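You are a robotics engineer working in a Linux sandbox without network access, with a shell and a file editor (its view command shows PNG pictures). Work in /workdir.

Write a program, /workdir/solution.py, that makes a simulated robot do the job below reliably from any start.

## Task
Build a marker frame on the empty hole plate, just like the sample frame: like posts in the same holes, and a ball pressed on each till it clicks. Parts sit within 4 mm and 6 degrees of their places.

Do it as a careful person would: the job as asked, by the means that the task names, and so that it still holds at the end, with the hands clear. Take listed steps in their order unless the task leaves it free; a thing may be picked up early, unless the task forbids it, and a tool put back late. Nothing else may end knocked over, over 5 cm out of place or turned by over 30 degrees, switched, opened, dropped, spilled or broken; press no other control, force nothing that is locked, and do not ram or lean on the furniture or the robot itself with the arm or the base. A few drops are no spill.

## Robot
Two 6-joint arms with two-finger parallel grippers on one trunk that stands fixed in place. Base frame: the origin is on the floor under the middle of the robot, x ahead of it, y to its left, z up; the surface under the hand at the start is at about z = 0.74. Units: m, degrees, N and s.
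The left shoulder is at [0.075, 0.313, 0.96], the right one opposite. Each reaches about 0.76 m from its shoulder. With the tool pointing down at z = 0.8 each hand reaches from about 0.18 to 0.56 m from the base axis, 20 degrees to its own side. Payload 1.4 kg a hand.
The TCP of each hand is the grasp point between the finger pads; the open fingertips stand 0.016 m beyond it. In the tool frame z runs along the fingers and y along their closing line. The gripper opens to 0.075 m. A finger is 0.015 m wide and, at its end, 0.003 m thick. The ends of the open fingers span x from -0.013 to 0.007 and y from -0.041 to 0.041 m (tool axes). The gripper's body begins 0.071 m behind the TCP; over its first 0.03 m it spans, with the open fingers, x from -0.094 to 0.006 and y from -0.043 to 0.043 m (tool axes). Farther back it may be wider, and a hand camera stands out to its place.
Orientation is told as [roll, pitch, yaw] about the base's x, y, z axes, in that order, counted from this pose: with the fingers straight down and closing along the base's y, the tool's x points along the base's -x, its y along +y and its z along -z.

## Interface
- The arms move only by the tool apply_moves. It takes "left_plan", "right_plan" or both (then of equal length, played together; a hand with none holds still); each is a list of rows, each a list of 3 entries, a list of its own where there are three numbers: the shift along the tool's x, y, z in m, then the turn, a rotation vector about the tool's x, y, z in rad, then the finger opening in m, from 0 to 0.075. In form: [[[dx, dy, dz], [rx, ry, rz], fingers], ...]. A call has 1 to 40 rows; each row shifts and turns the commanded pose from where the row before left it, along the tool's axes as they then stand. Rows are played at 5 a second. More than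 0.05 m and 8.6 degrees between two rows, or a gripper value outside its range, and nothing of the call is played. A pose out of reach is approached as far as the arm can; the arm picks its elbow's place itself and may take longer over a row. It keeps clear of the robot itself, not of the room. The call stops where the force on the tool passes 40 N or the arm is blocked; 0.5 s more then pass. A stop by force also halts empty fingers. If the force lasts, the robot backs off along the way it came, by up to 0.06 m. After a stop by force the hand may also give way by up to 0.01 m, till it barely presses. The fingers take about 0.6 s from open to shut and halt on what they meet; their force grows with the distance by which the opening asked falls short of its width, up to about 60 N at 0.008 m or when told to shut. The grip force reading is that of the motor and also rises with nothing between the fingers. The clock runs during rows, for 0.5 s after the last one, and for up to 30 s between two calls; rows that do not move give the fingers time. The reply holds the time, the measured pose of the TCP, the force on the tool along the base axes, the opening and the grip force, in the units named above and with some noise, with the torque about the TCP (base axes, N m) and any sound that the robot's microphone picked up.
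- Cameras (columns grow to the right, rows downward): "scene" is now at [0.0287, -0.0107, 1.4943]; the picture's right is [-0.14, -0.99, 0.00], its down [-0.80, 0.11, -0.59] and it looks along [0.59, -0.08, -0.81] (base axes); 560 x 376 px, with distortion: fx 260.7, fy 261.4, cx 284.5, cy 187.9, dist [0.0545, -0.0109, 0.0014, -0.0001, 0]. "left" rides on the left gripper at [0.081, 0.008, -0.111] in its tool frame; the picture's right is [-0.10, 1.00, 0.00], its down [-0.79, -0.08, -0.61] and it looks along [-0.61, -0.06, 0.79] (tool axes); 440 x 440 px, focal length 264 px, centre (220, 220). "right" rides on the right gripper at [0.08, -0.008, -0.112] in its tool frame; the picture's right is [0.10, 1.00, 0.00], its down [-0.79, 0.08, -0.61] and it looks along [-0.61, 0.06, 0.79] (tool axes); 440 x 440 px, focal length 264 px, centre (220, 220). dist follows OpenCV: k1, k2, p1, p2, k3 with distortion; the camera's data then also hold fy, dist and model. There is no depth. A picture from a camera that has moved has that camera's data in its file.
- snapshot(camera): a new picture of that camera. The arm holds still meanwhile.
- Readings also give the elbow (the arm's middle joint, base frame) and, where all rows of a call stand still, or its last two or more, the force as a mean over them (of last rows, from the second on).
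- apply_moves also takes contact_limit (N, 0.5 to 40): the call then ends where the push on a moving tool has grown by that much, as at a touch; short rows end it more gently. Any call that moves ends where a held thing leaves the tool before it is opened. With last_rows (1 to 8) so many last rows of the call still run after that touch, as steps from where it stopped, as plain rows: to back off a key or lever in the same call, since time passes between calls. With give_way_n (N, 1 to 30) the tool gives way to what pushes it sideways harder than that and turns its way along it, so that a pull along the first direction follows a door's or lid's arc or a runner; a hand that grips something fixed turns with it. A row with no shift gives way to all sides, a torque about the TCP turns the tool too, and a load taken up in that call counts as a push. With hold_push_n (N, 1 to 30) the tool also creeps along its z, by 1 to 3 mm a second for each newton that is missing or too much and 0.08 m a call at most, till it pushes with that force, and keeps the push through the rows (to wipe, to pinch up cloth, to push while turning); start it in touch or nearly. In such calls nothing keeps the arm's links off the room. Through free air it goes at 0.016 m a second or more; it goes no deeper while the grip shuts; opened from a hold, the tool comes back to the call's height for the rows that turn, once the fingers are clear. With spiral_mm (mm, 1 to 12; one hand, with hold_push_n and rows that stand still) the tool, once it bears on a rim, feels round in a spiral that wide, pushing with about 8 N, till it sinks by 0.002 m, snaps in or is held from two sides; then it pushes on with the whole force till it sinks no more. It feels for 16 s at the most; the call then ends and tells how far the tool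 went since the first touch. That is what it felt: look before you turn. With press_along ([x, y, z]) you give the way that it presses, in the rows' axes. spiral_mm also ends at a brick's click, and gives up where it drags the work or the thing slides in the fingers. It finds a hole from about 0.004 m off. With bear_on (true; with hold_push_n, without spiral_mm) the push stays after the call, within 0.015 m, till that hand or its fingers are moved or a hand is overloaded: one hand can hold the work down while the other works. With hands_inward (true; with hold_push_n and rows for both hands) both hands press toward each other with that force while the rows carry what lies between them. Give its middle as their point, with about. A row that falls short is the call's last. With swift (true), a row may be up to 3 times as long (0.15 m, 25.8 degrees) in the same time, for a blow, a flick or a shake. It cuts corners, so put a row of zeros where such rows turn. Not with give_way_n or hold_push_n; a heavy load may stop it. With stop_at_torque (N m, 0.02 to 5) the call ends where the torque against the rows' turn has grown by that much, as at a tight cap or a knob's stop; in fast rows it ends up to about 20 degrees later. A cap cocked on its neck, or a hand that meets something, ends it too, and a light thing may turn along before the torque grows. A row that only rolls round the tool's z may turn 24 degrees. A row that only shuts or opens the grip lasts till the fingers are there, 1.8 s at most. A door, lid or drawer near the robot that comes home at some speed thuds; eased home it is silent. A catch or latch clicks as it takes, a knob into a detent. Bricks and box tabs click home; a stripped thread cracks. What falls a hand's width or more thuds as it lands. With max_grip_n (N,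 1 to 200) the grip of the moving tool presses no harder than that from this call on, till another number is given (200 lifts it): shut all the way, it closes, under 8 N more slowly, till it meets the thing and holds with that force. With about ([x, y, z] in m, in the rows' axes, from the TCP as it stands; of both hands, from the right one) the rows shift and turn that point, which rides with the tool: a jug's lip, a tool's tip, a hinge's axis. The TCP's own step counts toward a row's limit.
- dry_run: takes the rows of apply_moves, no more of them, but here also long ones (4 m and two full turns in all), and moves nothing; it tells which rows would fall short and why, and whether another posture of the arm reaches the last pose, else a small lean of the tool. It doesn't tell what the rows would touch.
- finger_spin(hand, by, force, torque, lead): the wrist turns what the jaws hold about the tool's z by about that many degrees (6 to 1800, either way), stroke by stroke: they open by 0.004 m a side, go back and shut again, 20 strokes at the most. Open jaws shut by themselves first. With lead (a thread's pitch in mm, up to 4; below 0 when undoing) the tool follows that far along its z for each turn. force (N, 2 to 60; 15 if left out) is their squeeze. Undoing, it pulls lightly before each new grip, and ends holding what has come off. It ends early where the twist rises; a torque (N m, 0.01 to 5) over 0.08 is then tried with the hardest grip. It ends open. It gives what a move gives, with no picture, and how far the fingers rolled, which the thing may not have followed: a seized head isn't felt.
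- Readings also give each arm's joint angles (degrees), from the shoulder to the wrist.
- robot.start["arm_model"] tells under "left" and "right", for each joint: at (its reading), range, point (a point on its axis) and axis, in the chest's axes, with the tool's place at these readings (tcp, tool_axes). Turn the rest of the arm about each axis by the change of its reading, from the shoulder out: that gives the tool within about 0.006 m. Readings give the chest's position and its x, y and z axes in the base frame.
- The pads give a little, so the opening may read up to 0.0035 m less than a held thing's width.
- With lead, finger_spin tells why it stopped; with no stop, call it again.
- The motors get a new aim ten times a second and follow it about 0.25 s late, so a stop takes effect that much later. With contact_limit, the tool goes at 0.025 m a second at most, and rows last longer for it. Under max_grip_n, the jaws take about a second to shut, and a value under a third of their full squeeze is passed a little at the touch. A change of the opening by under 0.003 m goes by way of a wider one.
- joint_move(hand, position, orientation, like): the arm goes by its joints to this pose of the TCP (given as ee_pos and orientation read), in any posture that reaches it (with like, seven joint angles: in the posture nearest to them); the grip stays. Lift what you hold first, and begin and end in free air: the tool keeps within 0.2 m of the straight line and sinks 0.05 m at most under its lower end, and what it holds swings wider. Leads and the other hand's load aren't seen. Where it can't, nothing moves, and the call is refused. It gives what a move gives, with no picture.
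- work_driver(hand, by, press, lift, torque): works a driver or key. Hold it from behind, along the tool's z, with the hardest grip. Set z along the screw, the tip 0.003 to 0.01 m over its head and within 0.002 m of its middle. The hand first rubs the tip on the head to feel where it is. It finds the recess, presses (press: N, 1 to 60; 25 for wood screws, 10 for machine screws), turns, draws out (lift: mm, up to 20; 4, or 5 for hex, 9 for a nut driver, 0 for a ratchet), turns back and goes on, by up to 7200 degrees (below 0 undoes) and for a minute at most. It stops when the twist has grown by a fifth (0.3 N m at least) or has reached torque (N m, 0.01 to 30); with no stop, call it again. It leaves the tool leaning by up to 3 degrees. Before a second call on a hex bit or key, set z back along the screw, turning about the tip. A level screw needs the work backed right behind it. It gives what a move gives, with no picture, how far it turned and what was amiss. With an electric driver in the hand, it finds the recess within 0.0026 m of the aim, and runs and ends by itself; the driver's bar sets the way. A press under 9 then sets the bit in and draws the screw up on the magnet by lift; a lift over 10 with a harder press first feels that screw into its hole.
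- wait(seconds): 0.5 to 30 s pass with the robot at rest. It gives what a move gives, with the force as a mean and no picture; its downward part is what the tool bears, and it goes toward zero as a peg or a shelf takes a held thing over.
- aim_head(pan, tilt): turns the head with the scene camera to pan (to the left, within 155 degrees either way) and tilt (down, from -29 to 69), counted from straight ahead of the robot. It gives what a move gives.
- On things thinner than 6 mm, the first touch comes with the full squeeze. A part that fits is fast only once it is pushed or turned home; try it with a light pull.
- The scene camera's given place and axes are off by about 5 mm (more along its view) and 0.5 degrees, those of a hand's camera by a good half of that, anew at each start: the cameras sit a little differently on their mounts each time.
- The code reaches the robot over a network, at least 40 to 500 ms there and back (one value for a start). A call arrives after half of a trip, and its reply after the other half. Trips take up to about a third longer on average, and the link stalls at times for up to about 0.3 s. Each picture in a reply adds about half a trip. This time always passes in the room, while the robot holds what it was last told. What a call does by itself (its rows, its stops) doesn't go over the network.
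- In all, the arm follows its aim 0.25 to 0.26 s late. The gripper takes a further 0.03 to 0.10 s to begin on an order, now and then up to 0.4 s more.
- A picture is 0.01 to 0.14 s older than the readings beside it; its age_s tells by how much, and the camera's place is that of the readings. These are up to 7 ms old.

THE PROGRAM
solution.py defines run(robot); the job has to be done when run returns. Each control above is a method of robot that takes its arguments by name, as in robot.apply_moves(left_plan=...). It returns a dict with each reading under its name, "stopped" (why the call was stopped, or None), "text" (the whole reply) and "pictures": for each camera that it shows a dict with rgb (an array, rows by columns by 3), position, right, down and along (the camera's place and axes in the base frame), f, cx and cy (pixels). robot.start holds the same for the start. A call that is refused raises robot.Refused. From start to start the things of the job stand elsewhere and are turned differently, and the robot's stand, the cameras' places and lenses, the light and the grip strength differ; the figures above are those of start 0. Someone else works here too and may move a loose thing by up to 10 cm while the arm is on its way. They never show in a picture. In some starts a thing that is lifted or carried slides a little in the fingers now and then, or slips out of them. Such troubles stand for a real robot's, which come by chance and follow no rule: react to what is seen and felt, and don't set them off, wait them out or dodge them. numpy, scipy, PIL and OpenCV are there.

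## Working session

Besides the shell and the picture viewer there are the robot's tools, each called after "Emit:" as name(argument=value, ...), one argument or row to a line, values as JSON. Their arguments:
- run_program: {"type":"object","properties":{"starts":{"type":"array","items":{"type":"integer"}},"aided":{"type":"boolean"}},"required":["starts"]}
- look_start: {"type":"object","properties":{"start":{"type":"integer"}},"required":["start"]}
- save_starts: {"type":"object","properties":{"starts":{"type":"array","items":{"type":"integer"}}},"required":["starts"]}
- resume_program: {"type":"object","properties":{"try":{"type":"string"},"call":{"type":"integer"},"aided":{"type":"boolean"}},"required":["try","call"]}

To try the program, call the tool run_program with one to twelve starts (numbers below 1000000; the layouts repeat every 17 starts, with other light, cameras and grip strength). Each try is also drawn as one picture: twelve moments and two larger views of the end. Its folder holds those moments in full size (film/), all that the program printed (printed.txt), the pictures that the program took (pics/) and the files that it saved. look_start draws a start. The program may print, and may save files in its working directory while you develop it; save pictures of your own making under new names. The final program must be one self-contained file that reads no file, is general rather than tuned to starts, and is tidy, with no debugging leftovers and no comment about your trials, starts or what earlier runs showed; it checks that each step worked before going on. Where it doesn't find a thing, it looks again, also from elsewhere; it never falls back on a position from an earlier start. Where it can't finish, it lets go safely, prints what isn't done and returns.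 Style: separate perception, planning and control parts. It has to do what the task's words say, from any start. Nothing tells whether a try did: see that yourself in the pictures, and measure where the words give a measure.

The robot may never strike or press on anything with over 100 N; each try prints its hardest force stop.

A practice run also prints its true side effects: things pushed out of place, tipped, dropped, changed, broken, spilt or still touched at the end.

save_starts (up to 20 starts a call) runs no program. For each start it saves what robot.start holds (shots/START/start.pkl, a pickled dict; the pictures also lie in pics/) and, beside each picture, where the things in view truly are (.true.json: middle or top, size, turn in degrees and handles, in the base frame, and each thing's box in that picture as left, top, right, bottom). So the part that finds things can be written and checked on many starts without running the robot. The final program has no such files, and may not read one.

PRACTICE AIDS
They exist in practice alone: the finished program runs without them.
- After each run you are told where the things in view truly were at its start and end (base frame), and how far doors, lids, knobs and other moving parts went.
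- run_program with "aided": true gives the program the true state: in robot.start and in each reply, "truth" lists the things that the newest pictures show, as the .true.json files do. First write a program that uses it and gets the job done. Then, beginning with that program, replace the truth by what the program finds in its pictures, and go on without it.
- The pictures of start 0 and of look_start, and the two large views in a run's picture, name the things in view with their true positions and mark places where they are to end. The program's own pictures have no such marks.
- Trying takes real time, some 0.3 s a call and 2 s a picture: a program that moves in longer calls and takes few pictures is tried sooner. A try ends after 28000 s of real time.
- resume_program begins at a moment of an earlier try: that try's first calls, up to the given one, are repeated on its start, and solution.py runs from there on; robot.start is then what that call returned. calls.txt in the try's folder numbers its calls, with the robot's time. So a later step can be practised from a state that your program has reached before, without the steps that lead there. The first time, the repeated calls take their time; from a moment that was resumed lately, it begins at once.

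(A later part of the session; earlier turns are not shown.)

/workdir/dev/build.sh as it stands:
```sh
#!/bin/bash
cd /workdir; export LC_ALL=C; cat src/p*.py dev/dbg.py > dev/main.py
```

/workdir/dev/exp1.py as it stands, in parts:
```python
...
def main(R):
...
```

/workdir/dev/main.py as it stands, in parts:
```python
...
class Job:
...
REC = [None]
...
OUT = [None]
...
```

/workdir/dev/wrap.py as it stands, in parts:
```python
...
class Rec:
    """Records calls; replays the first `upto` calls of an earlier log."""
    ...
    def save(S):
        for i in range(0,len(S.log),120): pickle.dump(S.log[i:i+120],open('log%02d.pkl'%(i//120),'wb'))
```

View /workdir/dev/v/m.png

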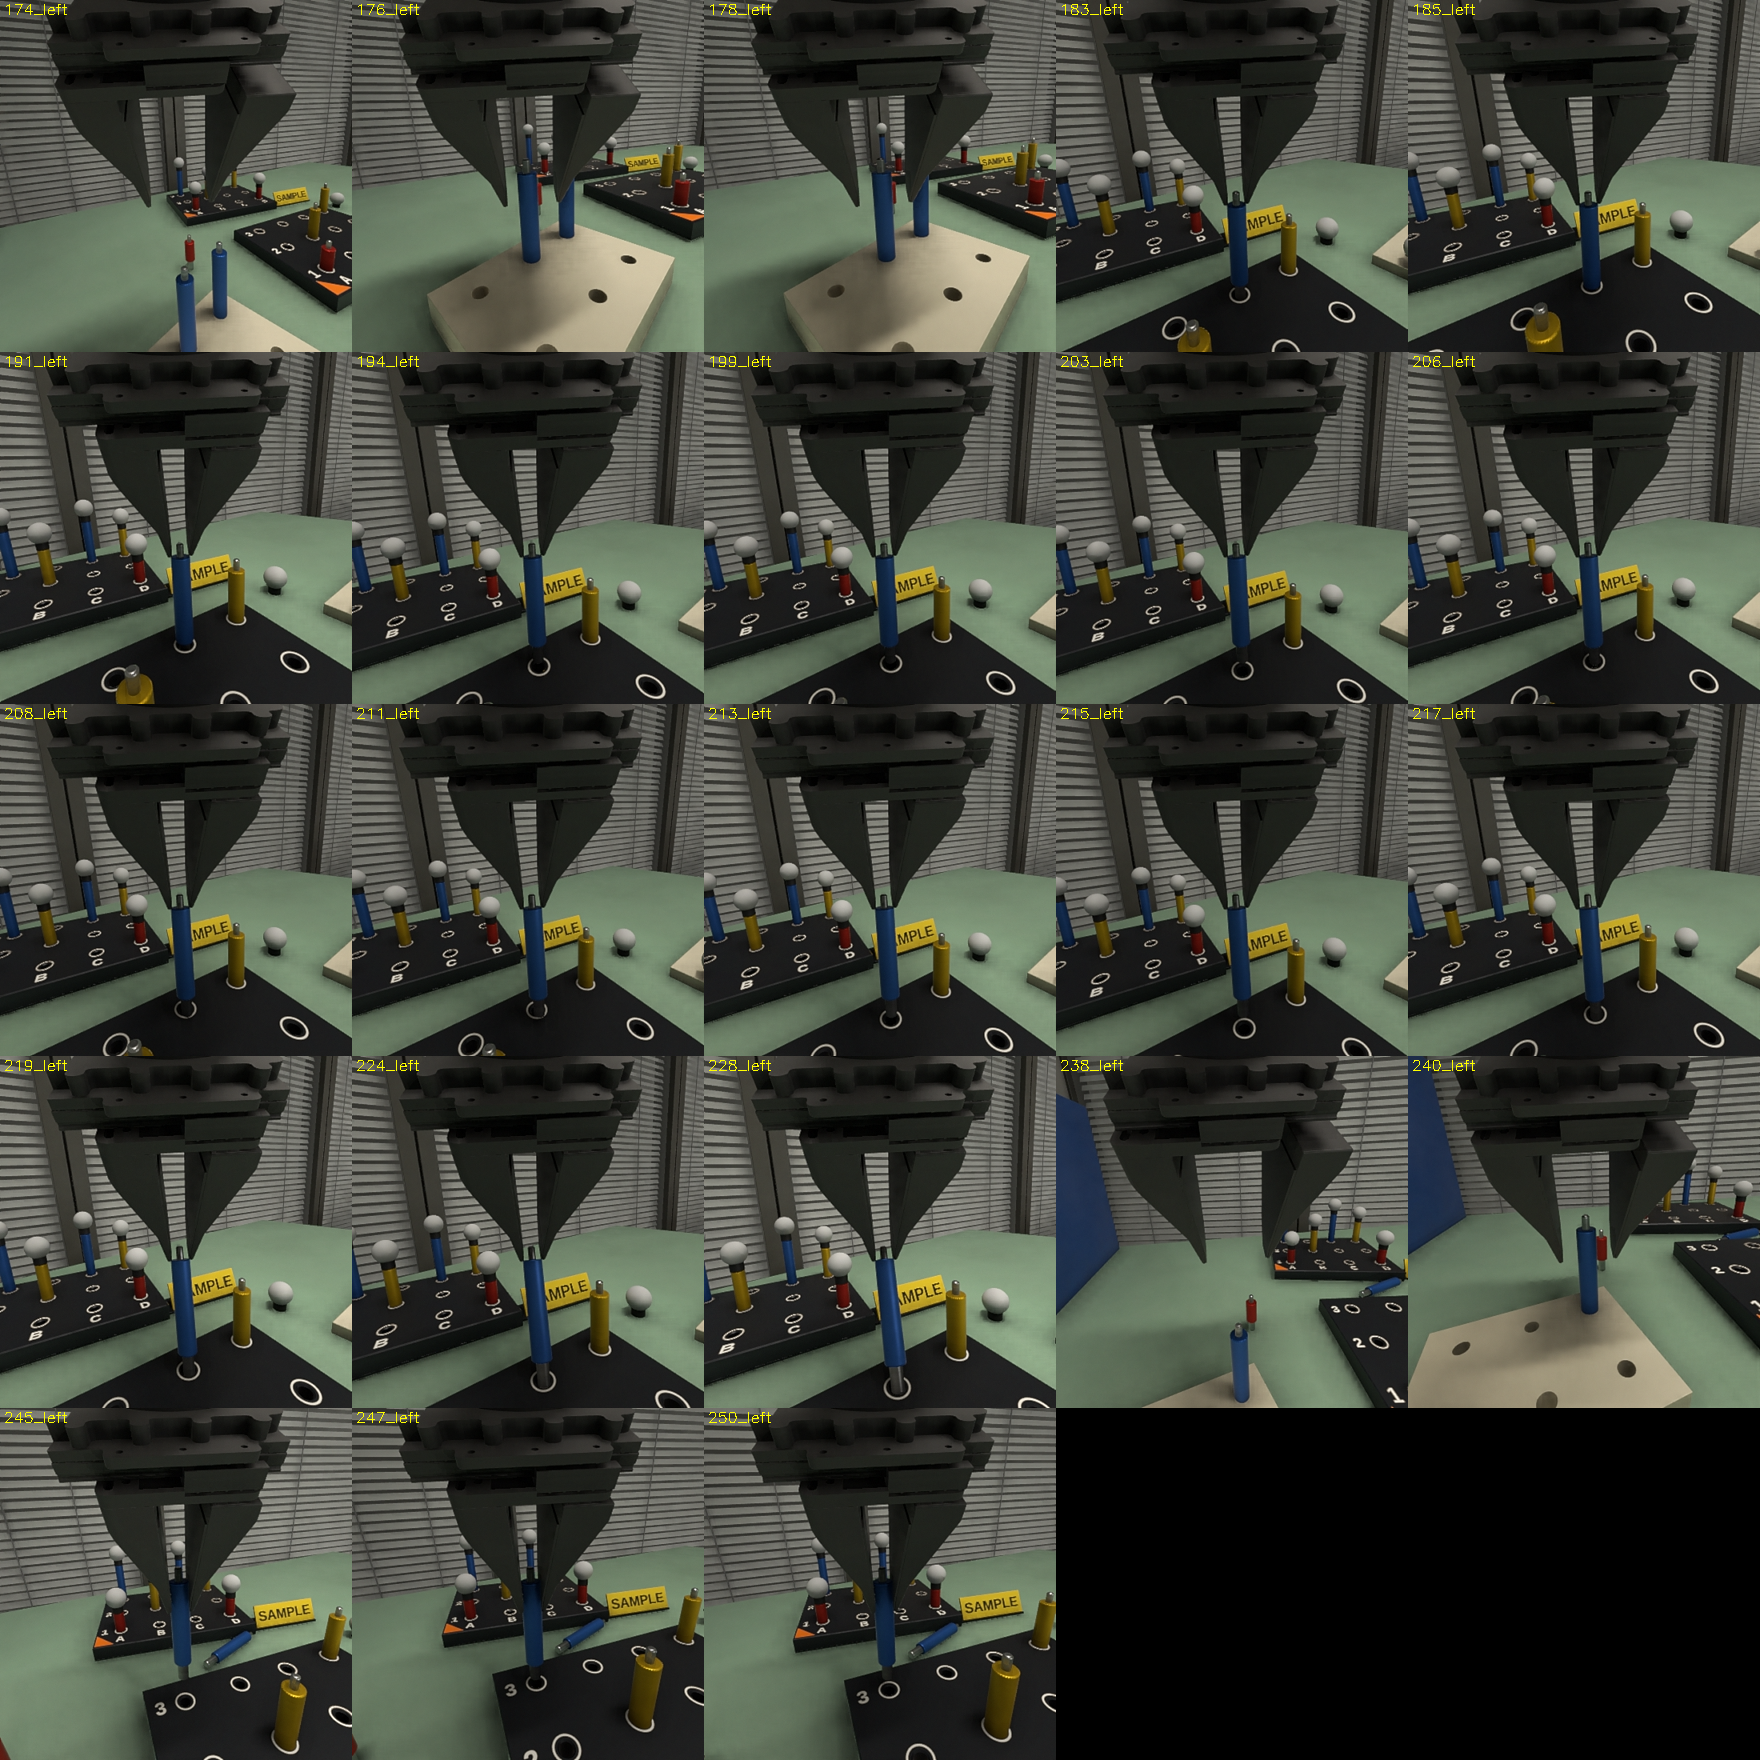

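```bash
cd /workdir && cat src/p4_ctrl.py; cat dev/wrap.py; cat dev/dbg.py; cat dev/rp.py
```

```text
# =============================================================================
# Control
# =============================================================================

class Setback(Exception):
    """A step did not work; the job has to look again and go on from there."""


STIFFNESS = np.array([80.0, 80.0, 80.0, 10.0, 10.0, 10.0])
PAD_GIVE = 1.7 * MM


class Arm:
    """One arm with its gripper and camera.  Poses given to it are true ones.

    Its joints are soft and stick.  Long moves therefore lead each joint by its
    friction, and fine ones are made of short pulses; both learn as they go.
    """

    def __init__(self, robot, name, calibration):
        self.robot, self.name, self.side = robot, name, SIDES[name]
        self.calibration = calibration
        self.friction = np.ones(6)
        self.stiction = np.array([[0, 0.15, 0, 0.35, 0.3, 0],          # going back
                                  [0, 0.4, 0, 0.35, 0.3, 0]]) * DEG      # going forth
        self.opening, self.clicked = FULL_OPENING, False
        self.held = self.errand = None    # the part in the fingers (tool frame), and its slot
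        self._read(robot.start)
        self.aim, self.aim_known = forward(self.q, self.side), False
        self.picture = robot.start["pictures"][name]
        self.table = table_colour(self.picture["rgb"])
        self.given_camera = self.camera = forward(self.q, self.side).inverse() @ camera_pose(self.picture)

    @property
    def model(self):
        return self.calibration.models[self.side]

    @property
    def pose(self):
        return self.model.pose(self.q)

    def _read(self, reply):
        rot = Rotation.from_euler("xyz", reply[self.name + "_orientation"], degrees=True).as_matrix()
        pose = Pose(rot @ TOOL_DOWN, np.array(reply[self.name + "_ee_pos"]))
        angles = np.delete(reply[self.name + "_joint angles"], 2) * DEG
        self.q = blend(angles, 0.04 * DEG, pose, 0.04 * DEG, self.side)
        self.width = reply[self.name + "_opening"]
        self.force = np.array(reply[self.name + "_force"])  # dbg
        self.clicked |= "snap" in (reply.get("heard") or "")
        self.reply = reply
        if self.held is not None and self.holds_stud(self.held):
            self.held = hanging(self.held)

    def look(self):
        """Take a picture; again if its camera data show that the arm has crept since it was read."""
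        for _ in range(3):
            self.picture = self.robot.snapshot(camera=self.name)["pictures"][self.name]
            expected = forward(self.q, self.side) @ self.given_camera
            if norm(turn_vector(camera_pose(self.picture).rot @ expected.rot.T)) < 0.27 * DEG:
                break
            note(self, "CREPT")  # dbg
            self._read(self.robot.wait(seconds=0.5))
        return self.view()

    def view(self):
        """The last picture, placed by what is now known of the arm."""
        return View(self.picture, self.pose @ self.camera, self.table, self.pose, self.width)

    def holds_stud(self, part):
        """A post that slides down through the fingers may be caught by its stud."""
        return part.kind is not BALL and abs(self.width + PAD_GIVE - 2 * STUD_RADIUS) < 1.8 * MM

    def holds(self, part):
        """Whether the fingers are as far apart as a part of the tool frame asks."""
        endwise = abs(part.axis[Y]) > 0.6
        spare = self.width + PAD_GIVE - 2 * part.kind.radius
        return -2.5 * MM < spare < (11 if endwise else 2.5) * MM or self.holds_stud(part)

    def anchor(self):
        """Make the commanded pose known again by commanding one outright."""
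        pose = forward(self.lead(self.q), self.side)
        angles = Rotation.from_matrix(pose.rot @ TOOL_DOWN).as_euler("xyz", degrees=True)
        try:
            self._read(self.robot.joint_move(hand=self.name, position=pose.pos.tolist(),
                                             orientation=angles.tolist(),
                                             like=self.reply[self.name + "_joint angles"]))
        except self.robot.Refused as refusal:
            print(f"the {self.name} arm goes on from its last aim: {refusal}")
        else:
            self.aim, self.aim_known = pose, True

    def play(self, aims, opening=None):
        """Command these joint angles, one row each.  Returns whether all were played."""
        if not self.aim_known:
            self.anchor()
        self.opening = self.opening if opening is None else opening
        rows, poses, last = [], [], self.aim
        for aim in np.clip(aims, JOINT_RANGE[0] - 7 * DEG, JOINT_RANGE[1] + 5 * DEG):
            goal = forward(aim, self.side)
            size = max(norm(goal.pos - last.pos) / (49 * MM), norm(turn_vector(last.rot.T @ goal.rot)) / (8.5 * DEG))
            for left in range(int(size) + 1, 0, -1):
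                shift = np.round((goal.pos - last.pos) @ last.rot / left, 4)
                swing = np.round(turn_vector(last.rot.T @ goal.rot) / left, 4)
                last = last @ Pose(turn(swing), shift)
                rows.append([shift.tolist(), swing.tolist(), float(self.opening)])
                poses.append(last)
        for first in range(0, len(rows), 40):
            self._read(self.robot.apply_moves(**{self.name + "_plan": rows[first:first + 40]}))
            self.aim = poses[:first + 40][-1]
            if self.reply["stopped"] or "out of reach" in self.reply["text"]:
                self.aim, self.aim_known = forward(self.q, self.side), False
                note(self, "STOPPED", self.reply["stopped"], self.reply["text"][:200].replace("\n", " "))  # dbg
                return False
        return True

    def lead(self, q, way=0):
        """The aims with which joints at q go back (-1), rest (0) or go forth (1)."""
        back, forth = sliding_lag(q)
        return q + (forth - back) / 2 + way * self.friction * (forth + back) / 2

    def follow(self, path, opening=None, learn=True):
        """Move through these joint angles."""
        steps = np.diff(np.vstack([self.q, path]), axis=0)
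        way = np.clip(steps / (0.08 * DEG), -1, 1)
        aims = self.lead(path, way)
        if not self.play(np.vstack([aims, aims[-1], aims[-1], self.lead(path[-1])]), opening):
            raise Setback(f"the {self.name} arm was stopped: {self.reply['stopped'] or 'out of reach'}")
        if learn and np.any(np.abs(path[-1] - self.q) > np.array([1, 1, 1.5, 2, 2, 2]) * DEG):
            note(self, "OFF", (path[-1] - self.q) / DEG)  # dbg
            self.aim_known = False
        elif learn and len(path) > 3:
            sure = np.abs(way[-3:].mean(0)) > 0.99
            self.friction += 0.2 * sure * np.clip((path[-1] - self.q) / (aims[-1] - path[-1] + 1e-9), -0.4, 0.4)

    def go_straight(self, pose, opening=None, step=12 * MM, learn=True):
        path = self.model.joints(straight(self.pose, pose, step))
        if not in_range(path, 6 * DEG).all():
            raise Setback(f"the {self.name} arm does not reach")
        self.follow(path, opening, learn)

    def rise(self, height, step=12 * MM):
        """Go straight up, as far as the arm reaches."""
        path = self.model.joints(straight(self.pose, self.pose.shifted(height * UP), step))
        path = path[np.logical_and.accumulate(in_range(path, 8 * DEG))]
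        if len(path):
            self.follow(path, learn=False)

    def travel(self, pose, blocks, opening=None):
        points = hand_points(self.opening if self.held is None else 2 * self.held.kind.radius)
        if self.held is not None:
            points = np.vstack([points, part_points(self.held)])
        path = route(self.model, self.pose, pose, blocks, points)
        if path is None:
            raise Setback(f"the {self.name} arm finds no way")
        self.follow(path, opening)

    def nudge(self, change, pulse, shares, learn=True):
        """Shift some joints a little, by a pulse past their friction; each share of it lasts one row."""
        start, way = self.q, np.sign(change)
        going = (way > 0).astype(int), JOINTS
        pushes = [self.lead(start, way) + way * (self.stiction[going] + share * pulse) for share in shares]
        self.play([self.lead(start), *pushes, self.lead(start + change)])
        if learn and np.any((way == 0) & (np.abs(self.q - start) > np.array([1, 1, 1.5, 3, 3, 3]) * 0.3 * DEG)):
            note(self, "CREEP", (self.q - start) / DEG)  # dbg
            self.aim_known = False
        elif learn:
            short = pulse * (1 - (self.q - start) / (change + 1e-9))
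            self.stiction[going] += np.clip(0.5 * short, -0.3 * DEG, 0.3 * DEG)
            self.stiction = np.clip(self.stiction, -0.6 * DEG, 1.2 * DEG)

    def course(self, point, place):
        """What takes a point of the tool to a place, by shoulder and wrist alone.

        Returns the joints' changes and the way that the point goes with each.
        """
        slopes = jacobian(self.q, self.side, point)[:3]
        used = [SHOULDER_JOINT, WRIST_PITCH, WRIST_YAW]
        change = np.zeros(6)
        change[used] = np.linalg.solve(slopes[:, used], place - self.pose.place(point))
        return change, change * norm(slopes.T)

    def dip(self, point, way, to_touch=False):
        """Swing the arm from the shoulder, so that a point of the tool goes this far down; gently if to a touch."""
        lever = norm(jacobian(self.q, self.side, point)[:3, SHOULDER_JOINT])
        change = (JOINTS == SHOULDER_JOINT) * way / lever
        shares = (0.2, 0.4, 0.6, 0.8, 1, 1) if to_touch else (1, 1, 1)
        self.nudge(change, np.abs(change) / 0.9, shares, learn=not to_touch)

    def steer(self, point, place, heights, tolerance, may_land=False):
        """Bring a point of the tool to where a dip, between the two heights long, ends at place.

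        Returns whether it was there already, or as near as it will get, or has landed where it may.
        """
        futile = 0
        for attempt in range(4):
            change, ways = self.course(point, place)
            height = ways[SHOULDER_JOINT]
            astray = (np.abs(ways) > tolerance) & (JOINTS != SHOULDER_JOINT)
            note(self, "steer", ways[[1, 3, 4]] / MM)  # dbg
            if may_land and height < 0:
                return True
            if not heights[0] < height < heights[1] + 8 * MM * astray.any():
                way = height - np.mean(heights)
                self.dip(point, way)
                sunk = height - self.course(point, place)[1][SHOULDER_JOINT]
                futile = futile + 1 if sunk < way / 4 and way > 0 else 0
                if futile == 2 and height > heights[1] + 3 * MM:
                    raise Setback(f"something is in the way of the {self.name} hand")
                if futile == 2:
                    return True
            elif astray.any():
                change = np.clip(change, -2 * DEG, 2 * DEG) * astray
                self.nudge(change, 2.3 * DEG * np.abs(change / DEG) ** 0.75, [1])
            else:
                return attempt == 0
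        return False

    def rest(self, opening=None):
        """Stay where the arm is, without pushing."""
        self.play([self.lead(self.q)] * 2, opening)

    def push(self, point, force):
        """Bear for a moment with this force at a point of the tool."""
        give = jacobian(self.q, self.side, point)[:3].T @ force / STIFFNESS
        aim = self.lead(self.q, np.clip(give / (0.3 * DEG), -1, 1) * (STIFFNESS > 20)) + give
        self.play([self.q + 0.6 * (aim - self.q), aim, aim, aim])

    def drag(self, point, shift):
        """Pull a point of the tool along the table, with a force that grows till it follows and stays down."""
        start, way = self.pose, unit(shift)
        force, gone = 6 * way - 2 * UP, 0.0
        while gone < norm(shift) and norm(force) < 22:
            goal = self.model.joints(start.shifted((gone + 4 * MM) * way))
            give = jacobian(self.q, self.side, point)[:3].T @ force / STIFFNESS
            if not self.play([self.lead(goal, np.sign(goal - self.q)) + give] * 2):
                break
            moved = self.pose.place(point) - start.place(point)
            note(self, "drag", moved / MM, force, self.force)  # dbg
            force = force + way * (moved @ way < gone + 2 * MM) - UP * (moved[Z] > 1.5 * MM)
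            gone = moved @ way
        self.rest()


import pickle,glob,cv2,os,numpy as np
class Refused(Exception): pass
def load(run):
    L=[];out=[]
    for f in sorted(glob.glob(run+'/log*.pkl')): L+=pickle.load(open(f,'rb'))
    for n,k,r in L:
        out.append((n,k,r))
    return out
def pack(r):
    if not isinstance(r,dict) or not r.get('pictures'): return r
    return dict(r,pictures={c:dict(p,rgb=cv2.imencode('.png',p['rgb'],[cv2.IMWRITE_PNG_COMPRESSION,1])[1]) for c,p in r['pictures'].items()})
def unpack(r):
    if not isinstance(r,dict) or not r.get('pictures'): return r
    return dict(r,pictures={c:dict(p,rgb=cv2.imdecode(p['rgb'],1)) for c,p in r['pictures'].items()})
class End(BaseException): pass
class Rec:
    """Records calls; replays the first `upto` calls of an earlier log."""
    def __init__(S,robot,run=None,upto=None):
        S.robot=robot;S.Refused=robot.Refused if robot else Refused
        S.old=load(run) if run else []
        if upto is not None:S.old=S.old[:upto+1]
        S.start=unpack(S.old[0][2]) if S.old else robot.start
        S.log=[('start',{},pack(dict(S.start)))];S.truth=None
    @property
    def n(S): return len(S.log)-1
    def __getattr__(S,name):
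        def f(**k):
            if len(S.log)<len(S.old):
                n,k0,r=S.old[len(S.log)]
                if n!=name: raise End(f'replay diverged at {len(S.log)}: {n} vs {name}')
                S.log.append((n,k0,r));r=unpack(r)
                if isinstance(r,str): raise S.Refused(r)
            else:
                if S.robot is None: raise End('end of log')
                try: r=getattr(S.robot,name)(**k)
                except S.Refused as e:
                    S.log.append((name,k,str(e)));raise
                S.log.append((name,k,pack(r)))
            if r.get('truth') is not None:S.truth=r['truth']
            return r
        return f
    def save(S):
        for i in range(0,len(S.log),120): pickle.dump(S.log[i:i+120],open('log%02d.pkl'%(i//120),'wb'))


# ---- development only
np.set_printoptions(precision=2, suppress=True, linewidth=220)
REC = [None]
import sys as _sys, builtins as _b
OUT = [None]
def print(*a):
    _b.print(f"[{getattr(REC[0],'n','')}] !!", *a)
    if OUT[0]: _b.print(f"[{getattr(REC[0],'n','')}] !!", *a, file=OUT[0], flush=True)
def _fmt(a):
    if isinstance(a, Part): return f"{a.kind.name[0]}@{np.round(a.origin*1000,1)}" + ("" if a.tilt < 0.01 else f"ax{a.axis}")
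    if isinstance(a, (float, np.floating)): return f"{a:.2f}"
    return str(a)
def note(arm, tag, *a):
    R = REC[0]; x = ""
    if R is None: return
    if arm is not None:
        r = arm.reply
        if tag in ('dipped', 'sunk', 'pushed', 'gripped', 'gap', 'down'): x = f" F={np.round(arm.force)} w={arm.width*1000:.1f} {r.get('heard') or ''}"
    _b.print(f"[{getattr(R,'n','')}]{'' if arm is None else arm.name[0]} {tag}", *map(_fmt, a), x, file=OUT[0] or _sys.stdout, flush=True)
def note_truth(arm, slot):
    T = getattr(REC[0], 'truth', None)
    if not T: return
    p = arm.held.moved(arm.pose).middle
    note(None, "      truth", [(t['name'][:6], t['centre'], t['tilt']) for t in T if t['name'] == 'hole plate' or (t['name'].endswith(('post', 'ball')) and norm(np.array(t['centre'][:2]) - p[:2]) < 0.02)], "thought", np.round(p, 4).tolist())
"""Replay a run offline with current code, collecting views and fits."""
import sys,glob,io,contextlib;sys.path.insert(0,'/workdir/dev')
import main,wrap
from main import *
np.set_printoptions(precision=2,suppress=True,linewidth=200)
def rundir(r): return sorted(glob.glob(f'/workdir/runs/{r}*'))[0]
def draw(view,parts,centre,half=45,sc=4,plate=None,gain=1.0):
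    c=view.project(centre).round().astype(int)
    M=np.array([[-sc,0,(half+c[0])*sc],[0,-sc,(half+c[1])*sc]],float)
    if view.tool is None: M=np.array([[sc,0,(half-c[0])*sc],[0,sc,(half-c[1])*sc]],float)
    im=cv2.warpAffine(np.clip(view.rgb[...,::-1]*150*gain,0,255).astype(np.uint8),M,(2*half*sc,)*2,flags=cv2.INTER_CUBIC)
    def pts(P,col):
        for u in view.project(P)@M[:,:2].T+M[:,2]: cv2.circle(im,tuple(int(x) for x in np.clip(u*16,-1e6,1e6)),16,col,-1,cv2.LINE_AA,4)
    for p,col in zip(parts,[(0,255,0),(255,0,255),(255,255,0)]*9):
        for piece in outline(view.eye,p,dot(view.eye-p.origin,p.axis)): pts(piece[1],col)
        if p.kind is not BALL: pts(arc(p.tip,4*MM,*across(p.axis),np.arange(12)*30*DEG)[0],col)
    if plate is not None: pts(plate.place((HOLES[:,None]+heading(np.arange(12)*30*DEG)*RING_RADIUS).reshape(-1,3)),(0,0,255))
    return im
def sheet(ims,cols,out='/workdir/dev/v/m.png'):
    ims=list(ims)
    while len(ims)%cols:ims.append(ims[0]*0)
    cv2.imwrite(out,np.vstack([np.hstack(ims[i:i+cols]) for i in range(0,len(ims),cols)]))
import pickle
KIND={k.name:k for k in POSTS+(BALL,)}
def fancy(x):
    if isinstance(x,tuple) and x and isinstance(x[0],str):
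        if x[0]=='Pose':return Pose(*x[1:])
        if x[0]=='Part':return Part(KIND[x[1]],*x[2:])
        if x[0]=='Slot':return Slot(KIND[x[1]],x[2],KIND[x[3]])
        if x[0]=='Layout':
            a=[fancy(y) for y in x[1:]];return Layout(TABLE,a[0],a[1],tuple(a[2]),frozenset(a[3]),*map(tuple,a[4:]))
    return [fancy(y) for y in x] if isinstance(x,list) else x
def views(pattern,keep=lambda e:True):
    for f in sorted(glob.glob(f'/workdir/runs/{pattern}/views*.pkl')):
        for e in pickle.load(open(f,'rb')):
            e=dict(e,run=f.split('/')[-2],args=fancy(e['args']),result=fancy(e['result']),layout=fancy(e['layout']))
            if keep(e):
                p,c,t,tool,o=e['view'];e['view']=View(wrap.unpack(p)['pictures']['p'],fancy(c),t,fancy(tool),o);yield e
def true_part(e,part):
    T=[t for t in e['truth'] or [] if t['name'].endswith(part.kind.name)]
    t=min(T,key=lambda t:norm(np.array(t['centre'][:2])-part.middle[:2]),default=None)
    return t if t and norm(np.array(t['centre'][:2])-part.middle[:2])<0.03 else None
print=__import__('builtins').print
```

```bash
cd /workdir && python3 dev/mont.py 049_start3406 183,185,191,194,199,208,211,219,224,228 5 2.2 130,50,290,230; sed -n 143,204p runs/049_start3406/calls.txt | tr '\n' '|'; grep -n "def hanging" -A22 src/*.py; grep -n "def refit_held" -A45 src/p2_see.py; grep -n "def tip_in_sight" -A20 src/p2_see.py; grep -n "^class Kind" -A50 src/p0_head.py
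```

```text
143 269.8 s joint_move|144 270.0 s snapshot|145 278.5 s apply_moves|146 278.7 s snapshot|147 281.6 s apply_moves|148 281.7 s snapshot|149 283.1 s apply_moves|150 283.3 s snapshot|151 284.8 s apply_moves|152 286.8 s apply_moves|153 293.7 s apply_moves|154 293.9 s snapshot|155 295.7 s apply_moves|156 295.9 s snapshot|157 297.4 s apply_moves|158 298.7 s apply_moves|159 299.9 s apply_moves|160 301.2 s apply_moves|161 301.4 s snapshot|162 303.2 s apply_moves|163 304.9 s apply_moves|164 305.1 s snapshot|165 306.5 s apply_moves|166 307.8 s apply_moves|167 309.1 s apply_moves|168 310.4 s apply_moves|169 310.5 s snapshot|170 312.4 s apply_moves|171 314.3 s apply_moves|172 315.6 s apply_moves|173 315.7 s snapshot|174 318.5 s apply_moves|175 318.6 s snapshot|176 320.3 s apply_moves|177 320.4 s snapshot|178 322.0 s apply_moves|179 324.1 s apply_moves|180 324.2 s snapshot|181 326.1 s apply_moves|182 326.3 s snapshot|183 327.7 s apply_moves|184 327.9 s snapshot|185 330.4 s apply_moves|186 330.6 s snapshot|187 332.2 s apply_moves|188 332.4 s snapshot|189 334.8 s apply_moves|190 336.2 s apply_moves|191 337.5 s apply_moves|192 337.7 s snapshot|193 340.0 s apply_moves|194 340.9 s joint_move|195 342.0 s apply_moves|196 342.2 s snapshot|197 343.4 s apply_moves|198 344.5 s apply_moves|199 345.8 s apply_moves|200 347.9 s apply_moves|201 354.9 s apply_moves|202 355.8 s joint_move|203 356.0 s snapshot|204 364.1 s apply_moves|src/p3_plan.py:186:def hanging(grip):
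src/p3_plan.py-187-    """A gripped post after it has slid down till the fingertips are on its stud."""
src/p3_plan.py-188-    slide = grip.kind.body + 3 * MM - dot(FINGER_TIP - grip.origin, grip.axis)
src/p3_plan.py-189-    return replace(grip, origin=grip.at(-slide)) if slide > 7 * MM else grip
src/p3_plan.py-190-
src/p3_plan.py-191-
src/p3_plan.py-192-def stance_costs(model, poses, grip, blocks):
src/p3_plan.py-193-    """For tool poses with this grip: how much the hand lacks ease, room and sight of the part."""
src/p3_plan.py-194-    q = model.joints(poses)
src/p3_plan.py-195-    possible = in_range(q) & in_range(model.joints(poses.shifted(LOOK_LIFT * UP)), 3 * DEG)
src/p3_plan.py-196-    possible &= poses.rot[:, Z, Z] < -0.4
src/p3_plan.py-197-    costs = np.full(len(q), IMPOSSIBLE)
src/p3_plan.py-198-    if not possible.any():
src/p3_plan.py-199-        return costs
src/p3_plan.py-200-    poses, q = poses[possible], q[possible]
src/p3_plan.py-201-    gaps = hand_gaps(blocks, model, q, hand_points(round(pick_opening(grip), 3)))
src/p3_plan.py-202-    wanted = np.array([block.room for block in blocks])
src/p3_plan.py-203-    crowding = np.sum((np.maximum(wanted - gaps, 0) / (5 * MM)) ** 2, -1)
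src/p3_plan.py-204-    crowding += 16 * ramp(gaps[:, [block is not TABLE for block in blocks]].min(-1), 6 * MM, 1 * MM)
src/p3_plan.py-205-    crowding[np.any(gaps < wanted / 7, -1)] = IMPOSSIBLE
src/p3_plan.py-206-    sight_lines = np.linspace([grip.tip, grip.origin], [CAMERA_IN_TOOL] * 2, 14)[2:].reshape(-1, 3)
src/p3_plan.py-207-    parts = [block for block in blocks if block.radius] or [ROBOT_BODY]
src/p3_plan.py-208-    hidden = 5 * ramp(least_gaps(parts, poses, sight_lines).min(-1), 9 * MM, 2 * MM)
674:def refit_held(view, guess):
675-    """The held part as the picture shows it, also if it has slid; None if it is not there."""
676-    sideways = view.tool.rot[:, Y]
677-    part, agreement = fit_part(view, guess, Doubt((3 * MM, 1 * MM, 3 * MM), (1 * DEG, 0.5 * DEG)), sideways)
678-    if agreement < 0.5:
679-        slide = unit(np.cross(sideways, guess.origin - view.eye))
680-        starts = [replace(guess, origin=guess.origin + way * slide) for way in spread(9 * MM, 3 * MM)]
681-        part, agreement = max((fit_part(view, guess, Doubt((6 * MM, 1 * MM, 6 * MM), (4 * DEG, 0.5 * DEG)),
682-                                        sideways, start) for start in starts), key=lambda fit: fit[1])
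683-        note(None, "WIDE REFIT", agreement, (part.origin - guess.origin) / MM, angle_between(part.axis, guess.axis) / DEG)  # dbg
684-    note(None, "refit", agreement)  # dbg
685-    return part if agreement > 0.4 else None
686-
687-
688-def tip_in_sight(view, before, seen):
689-    """Where a held part's tip is on the line of sight through seen: as far off as before.
690-
691-    But a steep view shows only a little of a slide, so there a clear shift downward is taken for one.
692-    """
693-    ray = unit(seen - view.eye)
694-    tip = view.eye + ray * dot(before - view.eye, ray)
695-    downward = ray * ray[Z] - UP
696-    shift = dot(tip - before, unit(downward))
697-    if shift > 4 * MM and 0.3 < norm(downward) < 0.75:
698-        return view.at_height(tip, before[Z] - shift / norm(downward))
699-    return tip
700-
701-
702-def find_post(view, guess, reach):
703-    """A post in its hole, which may lean a little; None if it does not show there."""
704-    post, agreement = fit_part(view, guess, Doubt((reach, reach, 0.05 * MM), (1.5 * DEG, 1.5 * DEG)))
705-    note(None, "post", agreement, (post.at(post.kind.body) - guess.at(post.kind.body)) / MM)  # dbg
706-    return post if agreement > 0.25 else None
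707-
708-
709-def colour_cover(view, part):
710-    """The share of a post's body or a ball that shows its colour; NaN if it is hidden."""
711-    ray = unit(part.middle - view.eye)
712-    sideways = unit(np.cross(part.axis, ray)) * part.kind.radius
713-    lengthwise = np.cross(ray, sideways) if part.kind is BALL else part.axis * part.kind.body / 2
714-    pattern = grid_of(np.linspace(-0.7, 0.7, 7), [-0.4, 0, 0.4])
715-    points = part.middle + pattern @ np.array([lengthwise, sideways])
716-    shown = view.shows(points)
717-    if shown.mean() < 0.6:
718-        return np.nan
719-    return sample(view.likeness[part.kind.colour], view.project(points[shown])).mean()
688:def tip_in_sight(view, before, seen):
689-    """Where a held part's tip is on the line of sight through seen: as far off as before.
690-
691-    But a steep view shows only a little of a slide, so there a clear shift downward is taken for one.
692-    """
693-    ray = unit(seen - view.eye)
694-    tip = view.eye + ray * dot(before - view.eye, ray)
695-    downward = ray * ray[Z] - UP
696-    shift = dot(tip - before, unit(downward))
697-    if shift > 4 * MM and 0.3 < norm(downward) < 0.75:
698-        return view.at_height(tip, before[Z] - shift / norm(downward))
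699-    return tip
700-
701-
702-def find_post(view, guess, reach):
703-    """A post in its hole, which may lean a little; None if it does not show there."""
704-    post, agreement = fit_part(view, guess, Doubt((reach, reach, 0.05 * MM), (1.5 * DEG, 1.5 * DEG)))
705-    note(None, "post", agreement, (post.at(post.kind.body) - guess.at(post.kind.body)) / MM)  # dbg
706-    return post if agreement > 0.25 else None
707-
708-
165:class Kind:
166-    """A sort of part.  Its origin is a post's shoulder or a ball's middle."""
167-    name: str
168-    colour: str
169-    radius: float
170-    body: float      # length of the coloured body above the origin
171-    below: float     # from the origin down to the foot's or socket's end
172-    stroke: float    # how far it travels from first entering to being home
173-
174-    @property
175-    def above(self):
176-        return self.body + STUD_LENGTH if self.body else self.radius
177-
178-
179-BALL = Kind("ball", "pale", 12 * MM, 0.0, 20 * MM, STUD_LENGTH)
180-POSTS = tuple(Kind(name + " post", colour, 6.5 * MM, body * MM, 15 * MM, 15 * MM)
181-              for name, colour, body in
182-              (("short", "red", 26), ("medium", "yellow", 44), ("long", "blue", 62)))
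183-
184-# The ways in which a ball may rest: on its socket, on sphere and socket, or on the sphere alone.
185-LYING_BALL_TILT = 73 * DEG
186-BALL_TILTS = np.r_[0, np.repeat([LYING_BALL_TILT, *np.array([90, 105, 120, 135, 150, 170]) * DEG], 60)]
187-BALL_AXES = (heading(np.arange(len(BALL_TILTS)) * 6 * DEG) * np.sin(BALL_TILTS)[:, None]
188-             + UP * np.cos(BALL_TILTS)[:, None])
189-
190-
191-@dataclass(frozen=True, eq=False)
192-class Part:
193-    kind: Kind
194-    origin: np.ndarray
195-    axis: np.ndarray = field(default_factory=UP.copy)
196-    votes: np.ndarray = 0.0    # of a ball: what the looks so far say for each of BALL_AXES
197-
198-    def at(self, height):
199-        return self.origin + height * self.axis
200-
201-    def moved(self, pose):
202-        return Part(self.kind, pose.place(self.origin), pose.rot @ self.axis)
203-
204-    @property
205-    def middle(self):
206-        return self.at(self.kind.body / 2)
207-
208-    @property
209-    def tip(self):
210-        """The end that goes first into the hole or onto the stud."""
211-        return self.at(-self.kind.below)
212-
213-    @property
214-    def tilt(self):
215-        return angle_between(self.axis, UP)
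```

View /workdir/dev/v/m.png

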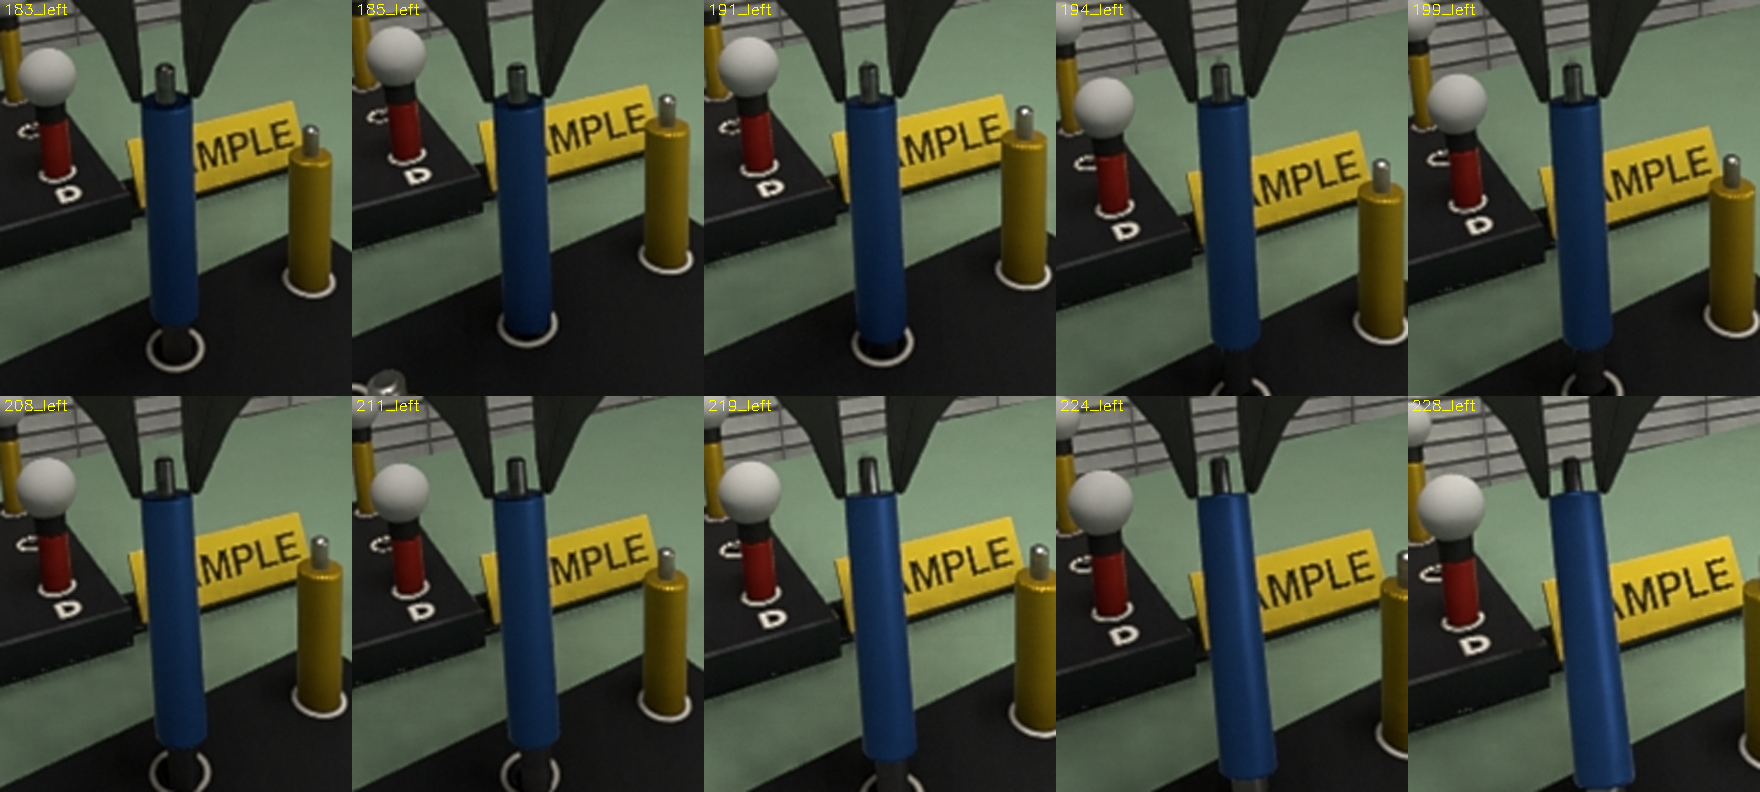

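```bash
cd /workdir && bash dev/build.sh && cat > solution.py <<'EOF'
import sys,shutil; sys.path.insert(0,'/workdir/dev')
import wrap
def run(robot):
    shutil.copy('/workdir/dev/main.py','main_used.py')
    import main
    R=main.REC[0]=wrap.Rec(robot); main.OUT[0]=open('notes.txt','w')
    step=main.Job.step
    def limited(self):
        return R.n<185 and step(self)
    main.Job.step=limited
    try: main.run(R)
    finally: R.save()
EOF
```

```text
(no output)
```

Emit:
run_program(
  starts=[3406,3404],
  aided=true,
)

```text
start 3406: the program ran to its end; ended at 355 s after 192 calls; force stops 0; side effects: none; picture: runs/050_start3406/film.png
truly, at the start (base frame, m): hole plate middle [0.555, 0.048, 0.75], turned -95.0 degrees; short post middle [0.62, 0.238, 0.765], turned 6.0 degrees; short post middle [0.408, 0.008, 0.765], turned 49.0 degrees; medium post middle [0.472, 0.288, 0.779], turned -74.0 degrees; medium post middle [0.508, 0.342, 0.779], turned -74.0 degrees; long post middle [0.532, 0.261, 0.788], turned -74.0 degrees; long post middle [0.52, 0.301, 0.788], turned -74.0 degrees; marker ball middle [0.43, 0.166, 0.756], turned 20.0 degrees; marker ball middle [0.487, -0.288, 0.756], turned 118.0 degrees; marker ball middle [0.401, 0.066, 0.756], turned -26.0 degrees; marker ball middle [0.538, -0.133, 0.768], turned 93.0 degrees; marker ball middle [0.622, -0.127, 0.756], turned -178.0 degrees; ball holder middle [0.525, -0.19, 0.748], turned -90.0 degrees; post holder middle [0.496, 0.294, 0.75], turned -74.0 degrees
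truly, at the end (base frame, m): hole plate middle [0.555, 0.048, 0.75], turned -95.0 degrees; short post middle [0.62, 0.238, 0.765], turned 6.0 degrees; medium post middle [0.561, 0.068, 0.779], turned -98.0 degrees; medium post middle [0.602, -0.036, 0.779], turned -86.0 degrees; long post middle [0.615, 0.113, 0.788], turned -88.0 degrees; long post middle [0.606, 0.014, 0.788], turned -80.0 degrees; marker ball middle [0.43, 0.166, 0.756], turned 20.0 degrees; marker ball middle [0.487, -0.288, 0.756], turned 118.0 degrees; marker ball middle [0.555, -0.268, 0.756], turned 105.0 degrees; marker ball middle [0.401, 0.066, 0.756], turned -26.0 degrees; marker ball middle [0.538, -0.133, 0.768], turned 93.0 degrees; marker ball middle [0.622, -0.127, 0.756], turned -178.0 degrees; post holder middle [0.496, 0.294, 0.75], turned -74.0 degrees; ball holder middle [0.525, -0.19, 0.748], turned -90.0 degrees
[192] !! Not done: ball at A1, short post at D1, ball at D1, ball at B2, ball at A3, ball at C3, ball at D3.

start 3404: the program ran to its end; ended at 392 s after 191 calls; force stops 0; side effects: none; picture: runs/050_start3404/film.png
truly, at the start (base frame, m): hole plate middle [0.658, 0.059, 0.75], turned 95.0 degrees; short post middle [0.578, 0.273, 0.765], turned 83.0 degrees; short post middle [0.539, 0.285, 0.765], turned 159.0 degrees; medium post middle [0.425, 0.261, 0.779], turned -77.0 degrees; medium post middle [0.464, 0.314, 0.779], turned -77.0 degrees; long post middle [0.483, 0.232, 0.788], turned -77.0 degrees; long post middle [0.474, 0.273, 0.788], turned -77.0 degrees; marker ball middle [0.459, -0.132, 0.768], turned 74.0 degrees; marker ball middle [0.583, -0.235, 0.756], turned -31.0 degrees; marker ball middle [0.465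, -0.004, 0.756], turned 177.0 degrees; marker ball middle [0.686, -0.18, 0.756], turned 92.0 degrees; marker ball middle [0.482, -0.224, 0.756], turned -28.0 degrees; marker ball middle [0.512, -0.267, 0.756], turned 97.0 degrees; post holder middle [0.449, 0.267, 0.75], turned -77.0 degrees
truly, at the end (base frame, m): hole plate middle [0.627, 0.069, 0.75], turned 88.0 degrees; short post middle [0.578, 0.273, 0.765], turned 83.0 degrees; short post middle [0.671, -0.003, 0.77], turned -155.0 degrees; medium post middle [0.623, 0.048, 0.779], turned -98.0 degrees; medium post middle [0.576, 0.15, 0.779], turned -34.0 degrees; long post middle [0.483, 0.232, 0.788], turned -77.0 degrees; long post middle [0.474, 0.273, 0.788], turned -77.0 degrees; marker ball middle [0.459, -0.132, 0.768], turned 74.0 degrees; marker ball middle [0.583, -0.235, 0.756], turned -31.0 degrees; marker ball middle [0.465, -0.004, 0.756], turned 177.0 degrees; marker ball middle [0.686, -0.18, 0.756], turned 92.0 degrees; marker ball middle [0.482, -0.224, 0.756], turned -28.0 degrees; marker ball middle [0.512, -0.267, 0.756], turned 97.0 degrees; post holder middle [0.45, 0.267, 0.75], turned -77.0 degrees; ball holder middle [0.503, -0.122, 0.748], turned -85.0 degrees
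[191] !! Not done: ball at A1, short post at D1, ball at D1, ball at B2, long post at A3, ball at A3, long post at C3, ball at C3, ball at D3.
```

```bash
cd /workdir && cp dev/final_047.py solution.py && grep -vE "^\[[0-9]*\] (survey)" runs/050_start3406/notes.txt | awk '/MOVE/{m++} m>=3' | cut -c1-220 | head -120
```

```text
[115] MOVE 1 s@[407.6  10.  755. ] short post at A1 15.00 0.41 True None 
[117] study 1.04 1.00 s@[401.    8.7 755. ] 
[117] study 0.88 0.42 s@[401.9   8.8 746.5]ax[ 0.69 -0.72 -0.  ] 
[119]l at 1.00 s@[400.7   7.9 755. ] [-0.06  0.06  0.09] 
[119]l steer [ 0.46 -0.77 -1.02] 
[119]l gripping [ 5.21 -1.08 23.97] [-0.26  0.   -0.97] 
[120]l gripped  F=[-0.  0. -0.] w=11.5 
[123] chi 0.24 
[123] refit 1.00 
[123]l held [ 0.11 -0.08  0.05] size cue z 0.76 view 39.40 
[125] chi 1.74 
[125] refit 1.00 
[125]l held [ 0.05 -0.02  0.02] size cue z 1.07 view 39.71 
[125]l steer [ 9.82 -3.54 -0.88] 
[126]l steer [9.84 0.35 0.69] 
[127] chi 0.21 
[127] refit 1.00 
[127]l held [-0.05  0.06 -0.02] size cue z 1.59 view 40.52 
[127]l steer [9.79 0.26 0.14] 
[127]       truth [('hole p', [0.555, 0.048, 0.75], 0), ('short ', [0.519, 0.121, 0.794], 1)] thought [0.511, 0.1218, 0.7972] 
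[128]l dipped [ -0.82   0.86 -11.82]  F=[-0.  0. -0.] w=11.5 
[129] refit 1.00 
[129]l held [0.1  0.04 0.05] size cue z 0.60 view 38.73 
[129]l gap [-0.87  0.26  3.13]  F=[-0.  0. -0.] w=11.5 
[131]l pushed 4 [-1.47  1.2  -2.08]  F=[ 1. -0.  8.] w=11.5 
[133] refit 1.00 
[133]l held [-0.25  0.06 -0.11] size cue z -0.09 view 38.98 
[133]l gap [-0.62  0.3   0.25]  F=[-0.  0.  2.] w=11.5 
[133]       truth [('hole p', [0.555, 0.048, 0.75], 0), ('short ', [0.515, 0.122, 0.77], 1)] thought [0.5077, 0.1238, 0.773] 
[140] MOVE 1 l@[516.  302.5 760. ] long post at C3 39.00 3.01 True None 
[142] study 1.10 1.00 l@[512.3 302.5 760. ] 
[142] study 1.00 0.53 l@[564.5 276.3 766.5]ax[-0.9   0.44 -0.  ] 
[144]l at 0.95 l@[511.9 302.7 760. ] [ 0.24 -0.13 -0.19] 
[144]l steer [ 1.67 -0.61  0.48] 
[144]l gripping [31.75  0.69 46.88] [-0.63 -0.01 -0.78] 
[145]l gripped  F=[-0. -1.  0.] w=11.5 
[148] chi 0.80 
[148] refit 1.00 
[148]l held [ 0.06 -0.04  0.01] size cue z 0.17 view 49.44 
[150] chi 0.73 
[150] refit 1.00 
[150]l held [0.05 0.   0.01] size cue z 0.33 view 50.46 
[150]l steer [ 9.47 -3.67  0.35] 
[151]l steer [ 9.88 -1.57  0.46] 
[152]l steer [ 9.83 -1.52  0.55] 
[153]l steer [9.83 0.05 0.49] 
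[154] chi 0.23 
[154] refit 0.96 
[154]l held [-0.16  0.04 -0.03] size cue z 0.17 view 51.20 
[154]l steer [9.54 0.09 0.25] 
[154]       truth [('hole p', [0.555, 0.048, 0.75], 0), ('long p', [0.608, 0.013, 0.813], 0)] thought [0.6011, 0.0137, 0.8153] 
[155]l dipped [ -0.04  -0.36 -10.59]  F=[ 1.  0. -1.] w=11.5 
[156] refit 0.96 
[156]l held [ 0.14 -0.08  0.02] size cue z 0.32 view 50.01 
[156]l gap [ 0.15 -0.29  4.51]  F=[ 1.  0. -1.] w=11.5 
[158]l pushed 4 [-1.61 -0.42 -3.78]  F=[ 1. -0.  6.] w=11.5 
[160] refit 1.00 
[160]l held [-0.32 -0.02 -0.07] size cue z 0.27 view 50.10 
[160]l gap [ 0.45 -0.46 -0.55]  F=[-1.  1. -0.] w=11.5 
[160]       truth [('hole p', [0.555, 0.048, 0.75], 0), ('long p', [0.606, 0.014, 0.788], 1)] thought [0.5992, 0.0135, 0.7902] 
[167] MOVE 1 l@[523.5 260.5 760. ] long post at A3 33.00 1.54 True None 
[169] study 1.10 1.00 l@[523.5 262.1 760. ] 
[169] study 1.00 0.49 l@[572.  251.6 766.5]ax[-0.98  0.22 -0.  ] 
[171]l at 0.92 l@[523.5 263.3 760. ] [ 0.08 -0.01 -0.07] 
[171]l steer [ 1.54 -0.95  0.45] 
[171]l gripping [27.26  0.37 49.72] [-0.54  0.   -0.84] 
[172]l gripped  F=[ 0.  0. -0.] w=11.6 
[175] chi 0.58 
[175] refit 0.96 
[175]l held [-0.11  0.02 -0.02] size cue z 0.82 view 46.02 
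[177] chi 0.84 
[177] refit 0.96 
[177]l held [ 0.32 -0.21  0.06] size cue z 0.40 view 46.15 
[177]l steer [ 9.47 -3.71  2.  ] 
[178]l steer [9.44 1.04 0.33] 
[179]l steer [ 9.55 -0.37  0.69] 
[180] chi 0.24 
[180] refit 1.00 
[180]l held [-0.18  0.03 -0.04] size cue z 0.40 view 46.80 
[180]l steer [ 9.43 -0.28  0.36] 
[180]       truth [('hole p', [0.555, 0.048, 0.75], 0), ('long p', [0.617, 0.113, 0.812], 0)] thought [0.6095, 0.1134, 0.815] 
[181]l dipped [ -0.36   0.13 -14.51]  F=[0. 1. 0.] w=11.5 
[182] refit 0.96 
[182]l held [0.1  0.03 0.03] size cue z 0.06 view 45.35 
[182]l gap [-0.22  0.05  0.35]  F=[0. 1. 0.] w=11.5 
[184]l pushed 4 [-1.72  0.29 -3.27]  F=[ 1. -0.  6.] w=11.5 
[186] refit 0.96 
[186]l held [-0.22 -0.01 -0.05] size cue z 0.15 view 45.44 
[186]l gap [ 0.07 -0.01 -0.14]  F=[-0. -0.  1.] w=11.5 
[186]       truth [('hole p', [0.555, 0.048, 0.75], 0), ('long p', [0.616, 0.113, 0.788], 1)] thought [0.6082, 0.1143, 0.7908] 
[192] !! Not done: ball at A1, short post at D1, ball at D1, ball at B2, ball at A3, ball at C3, ball at D3.
```

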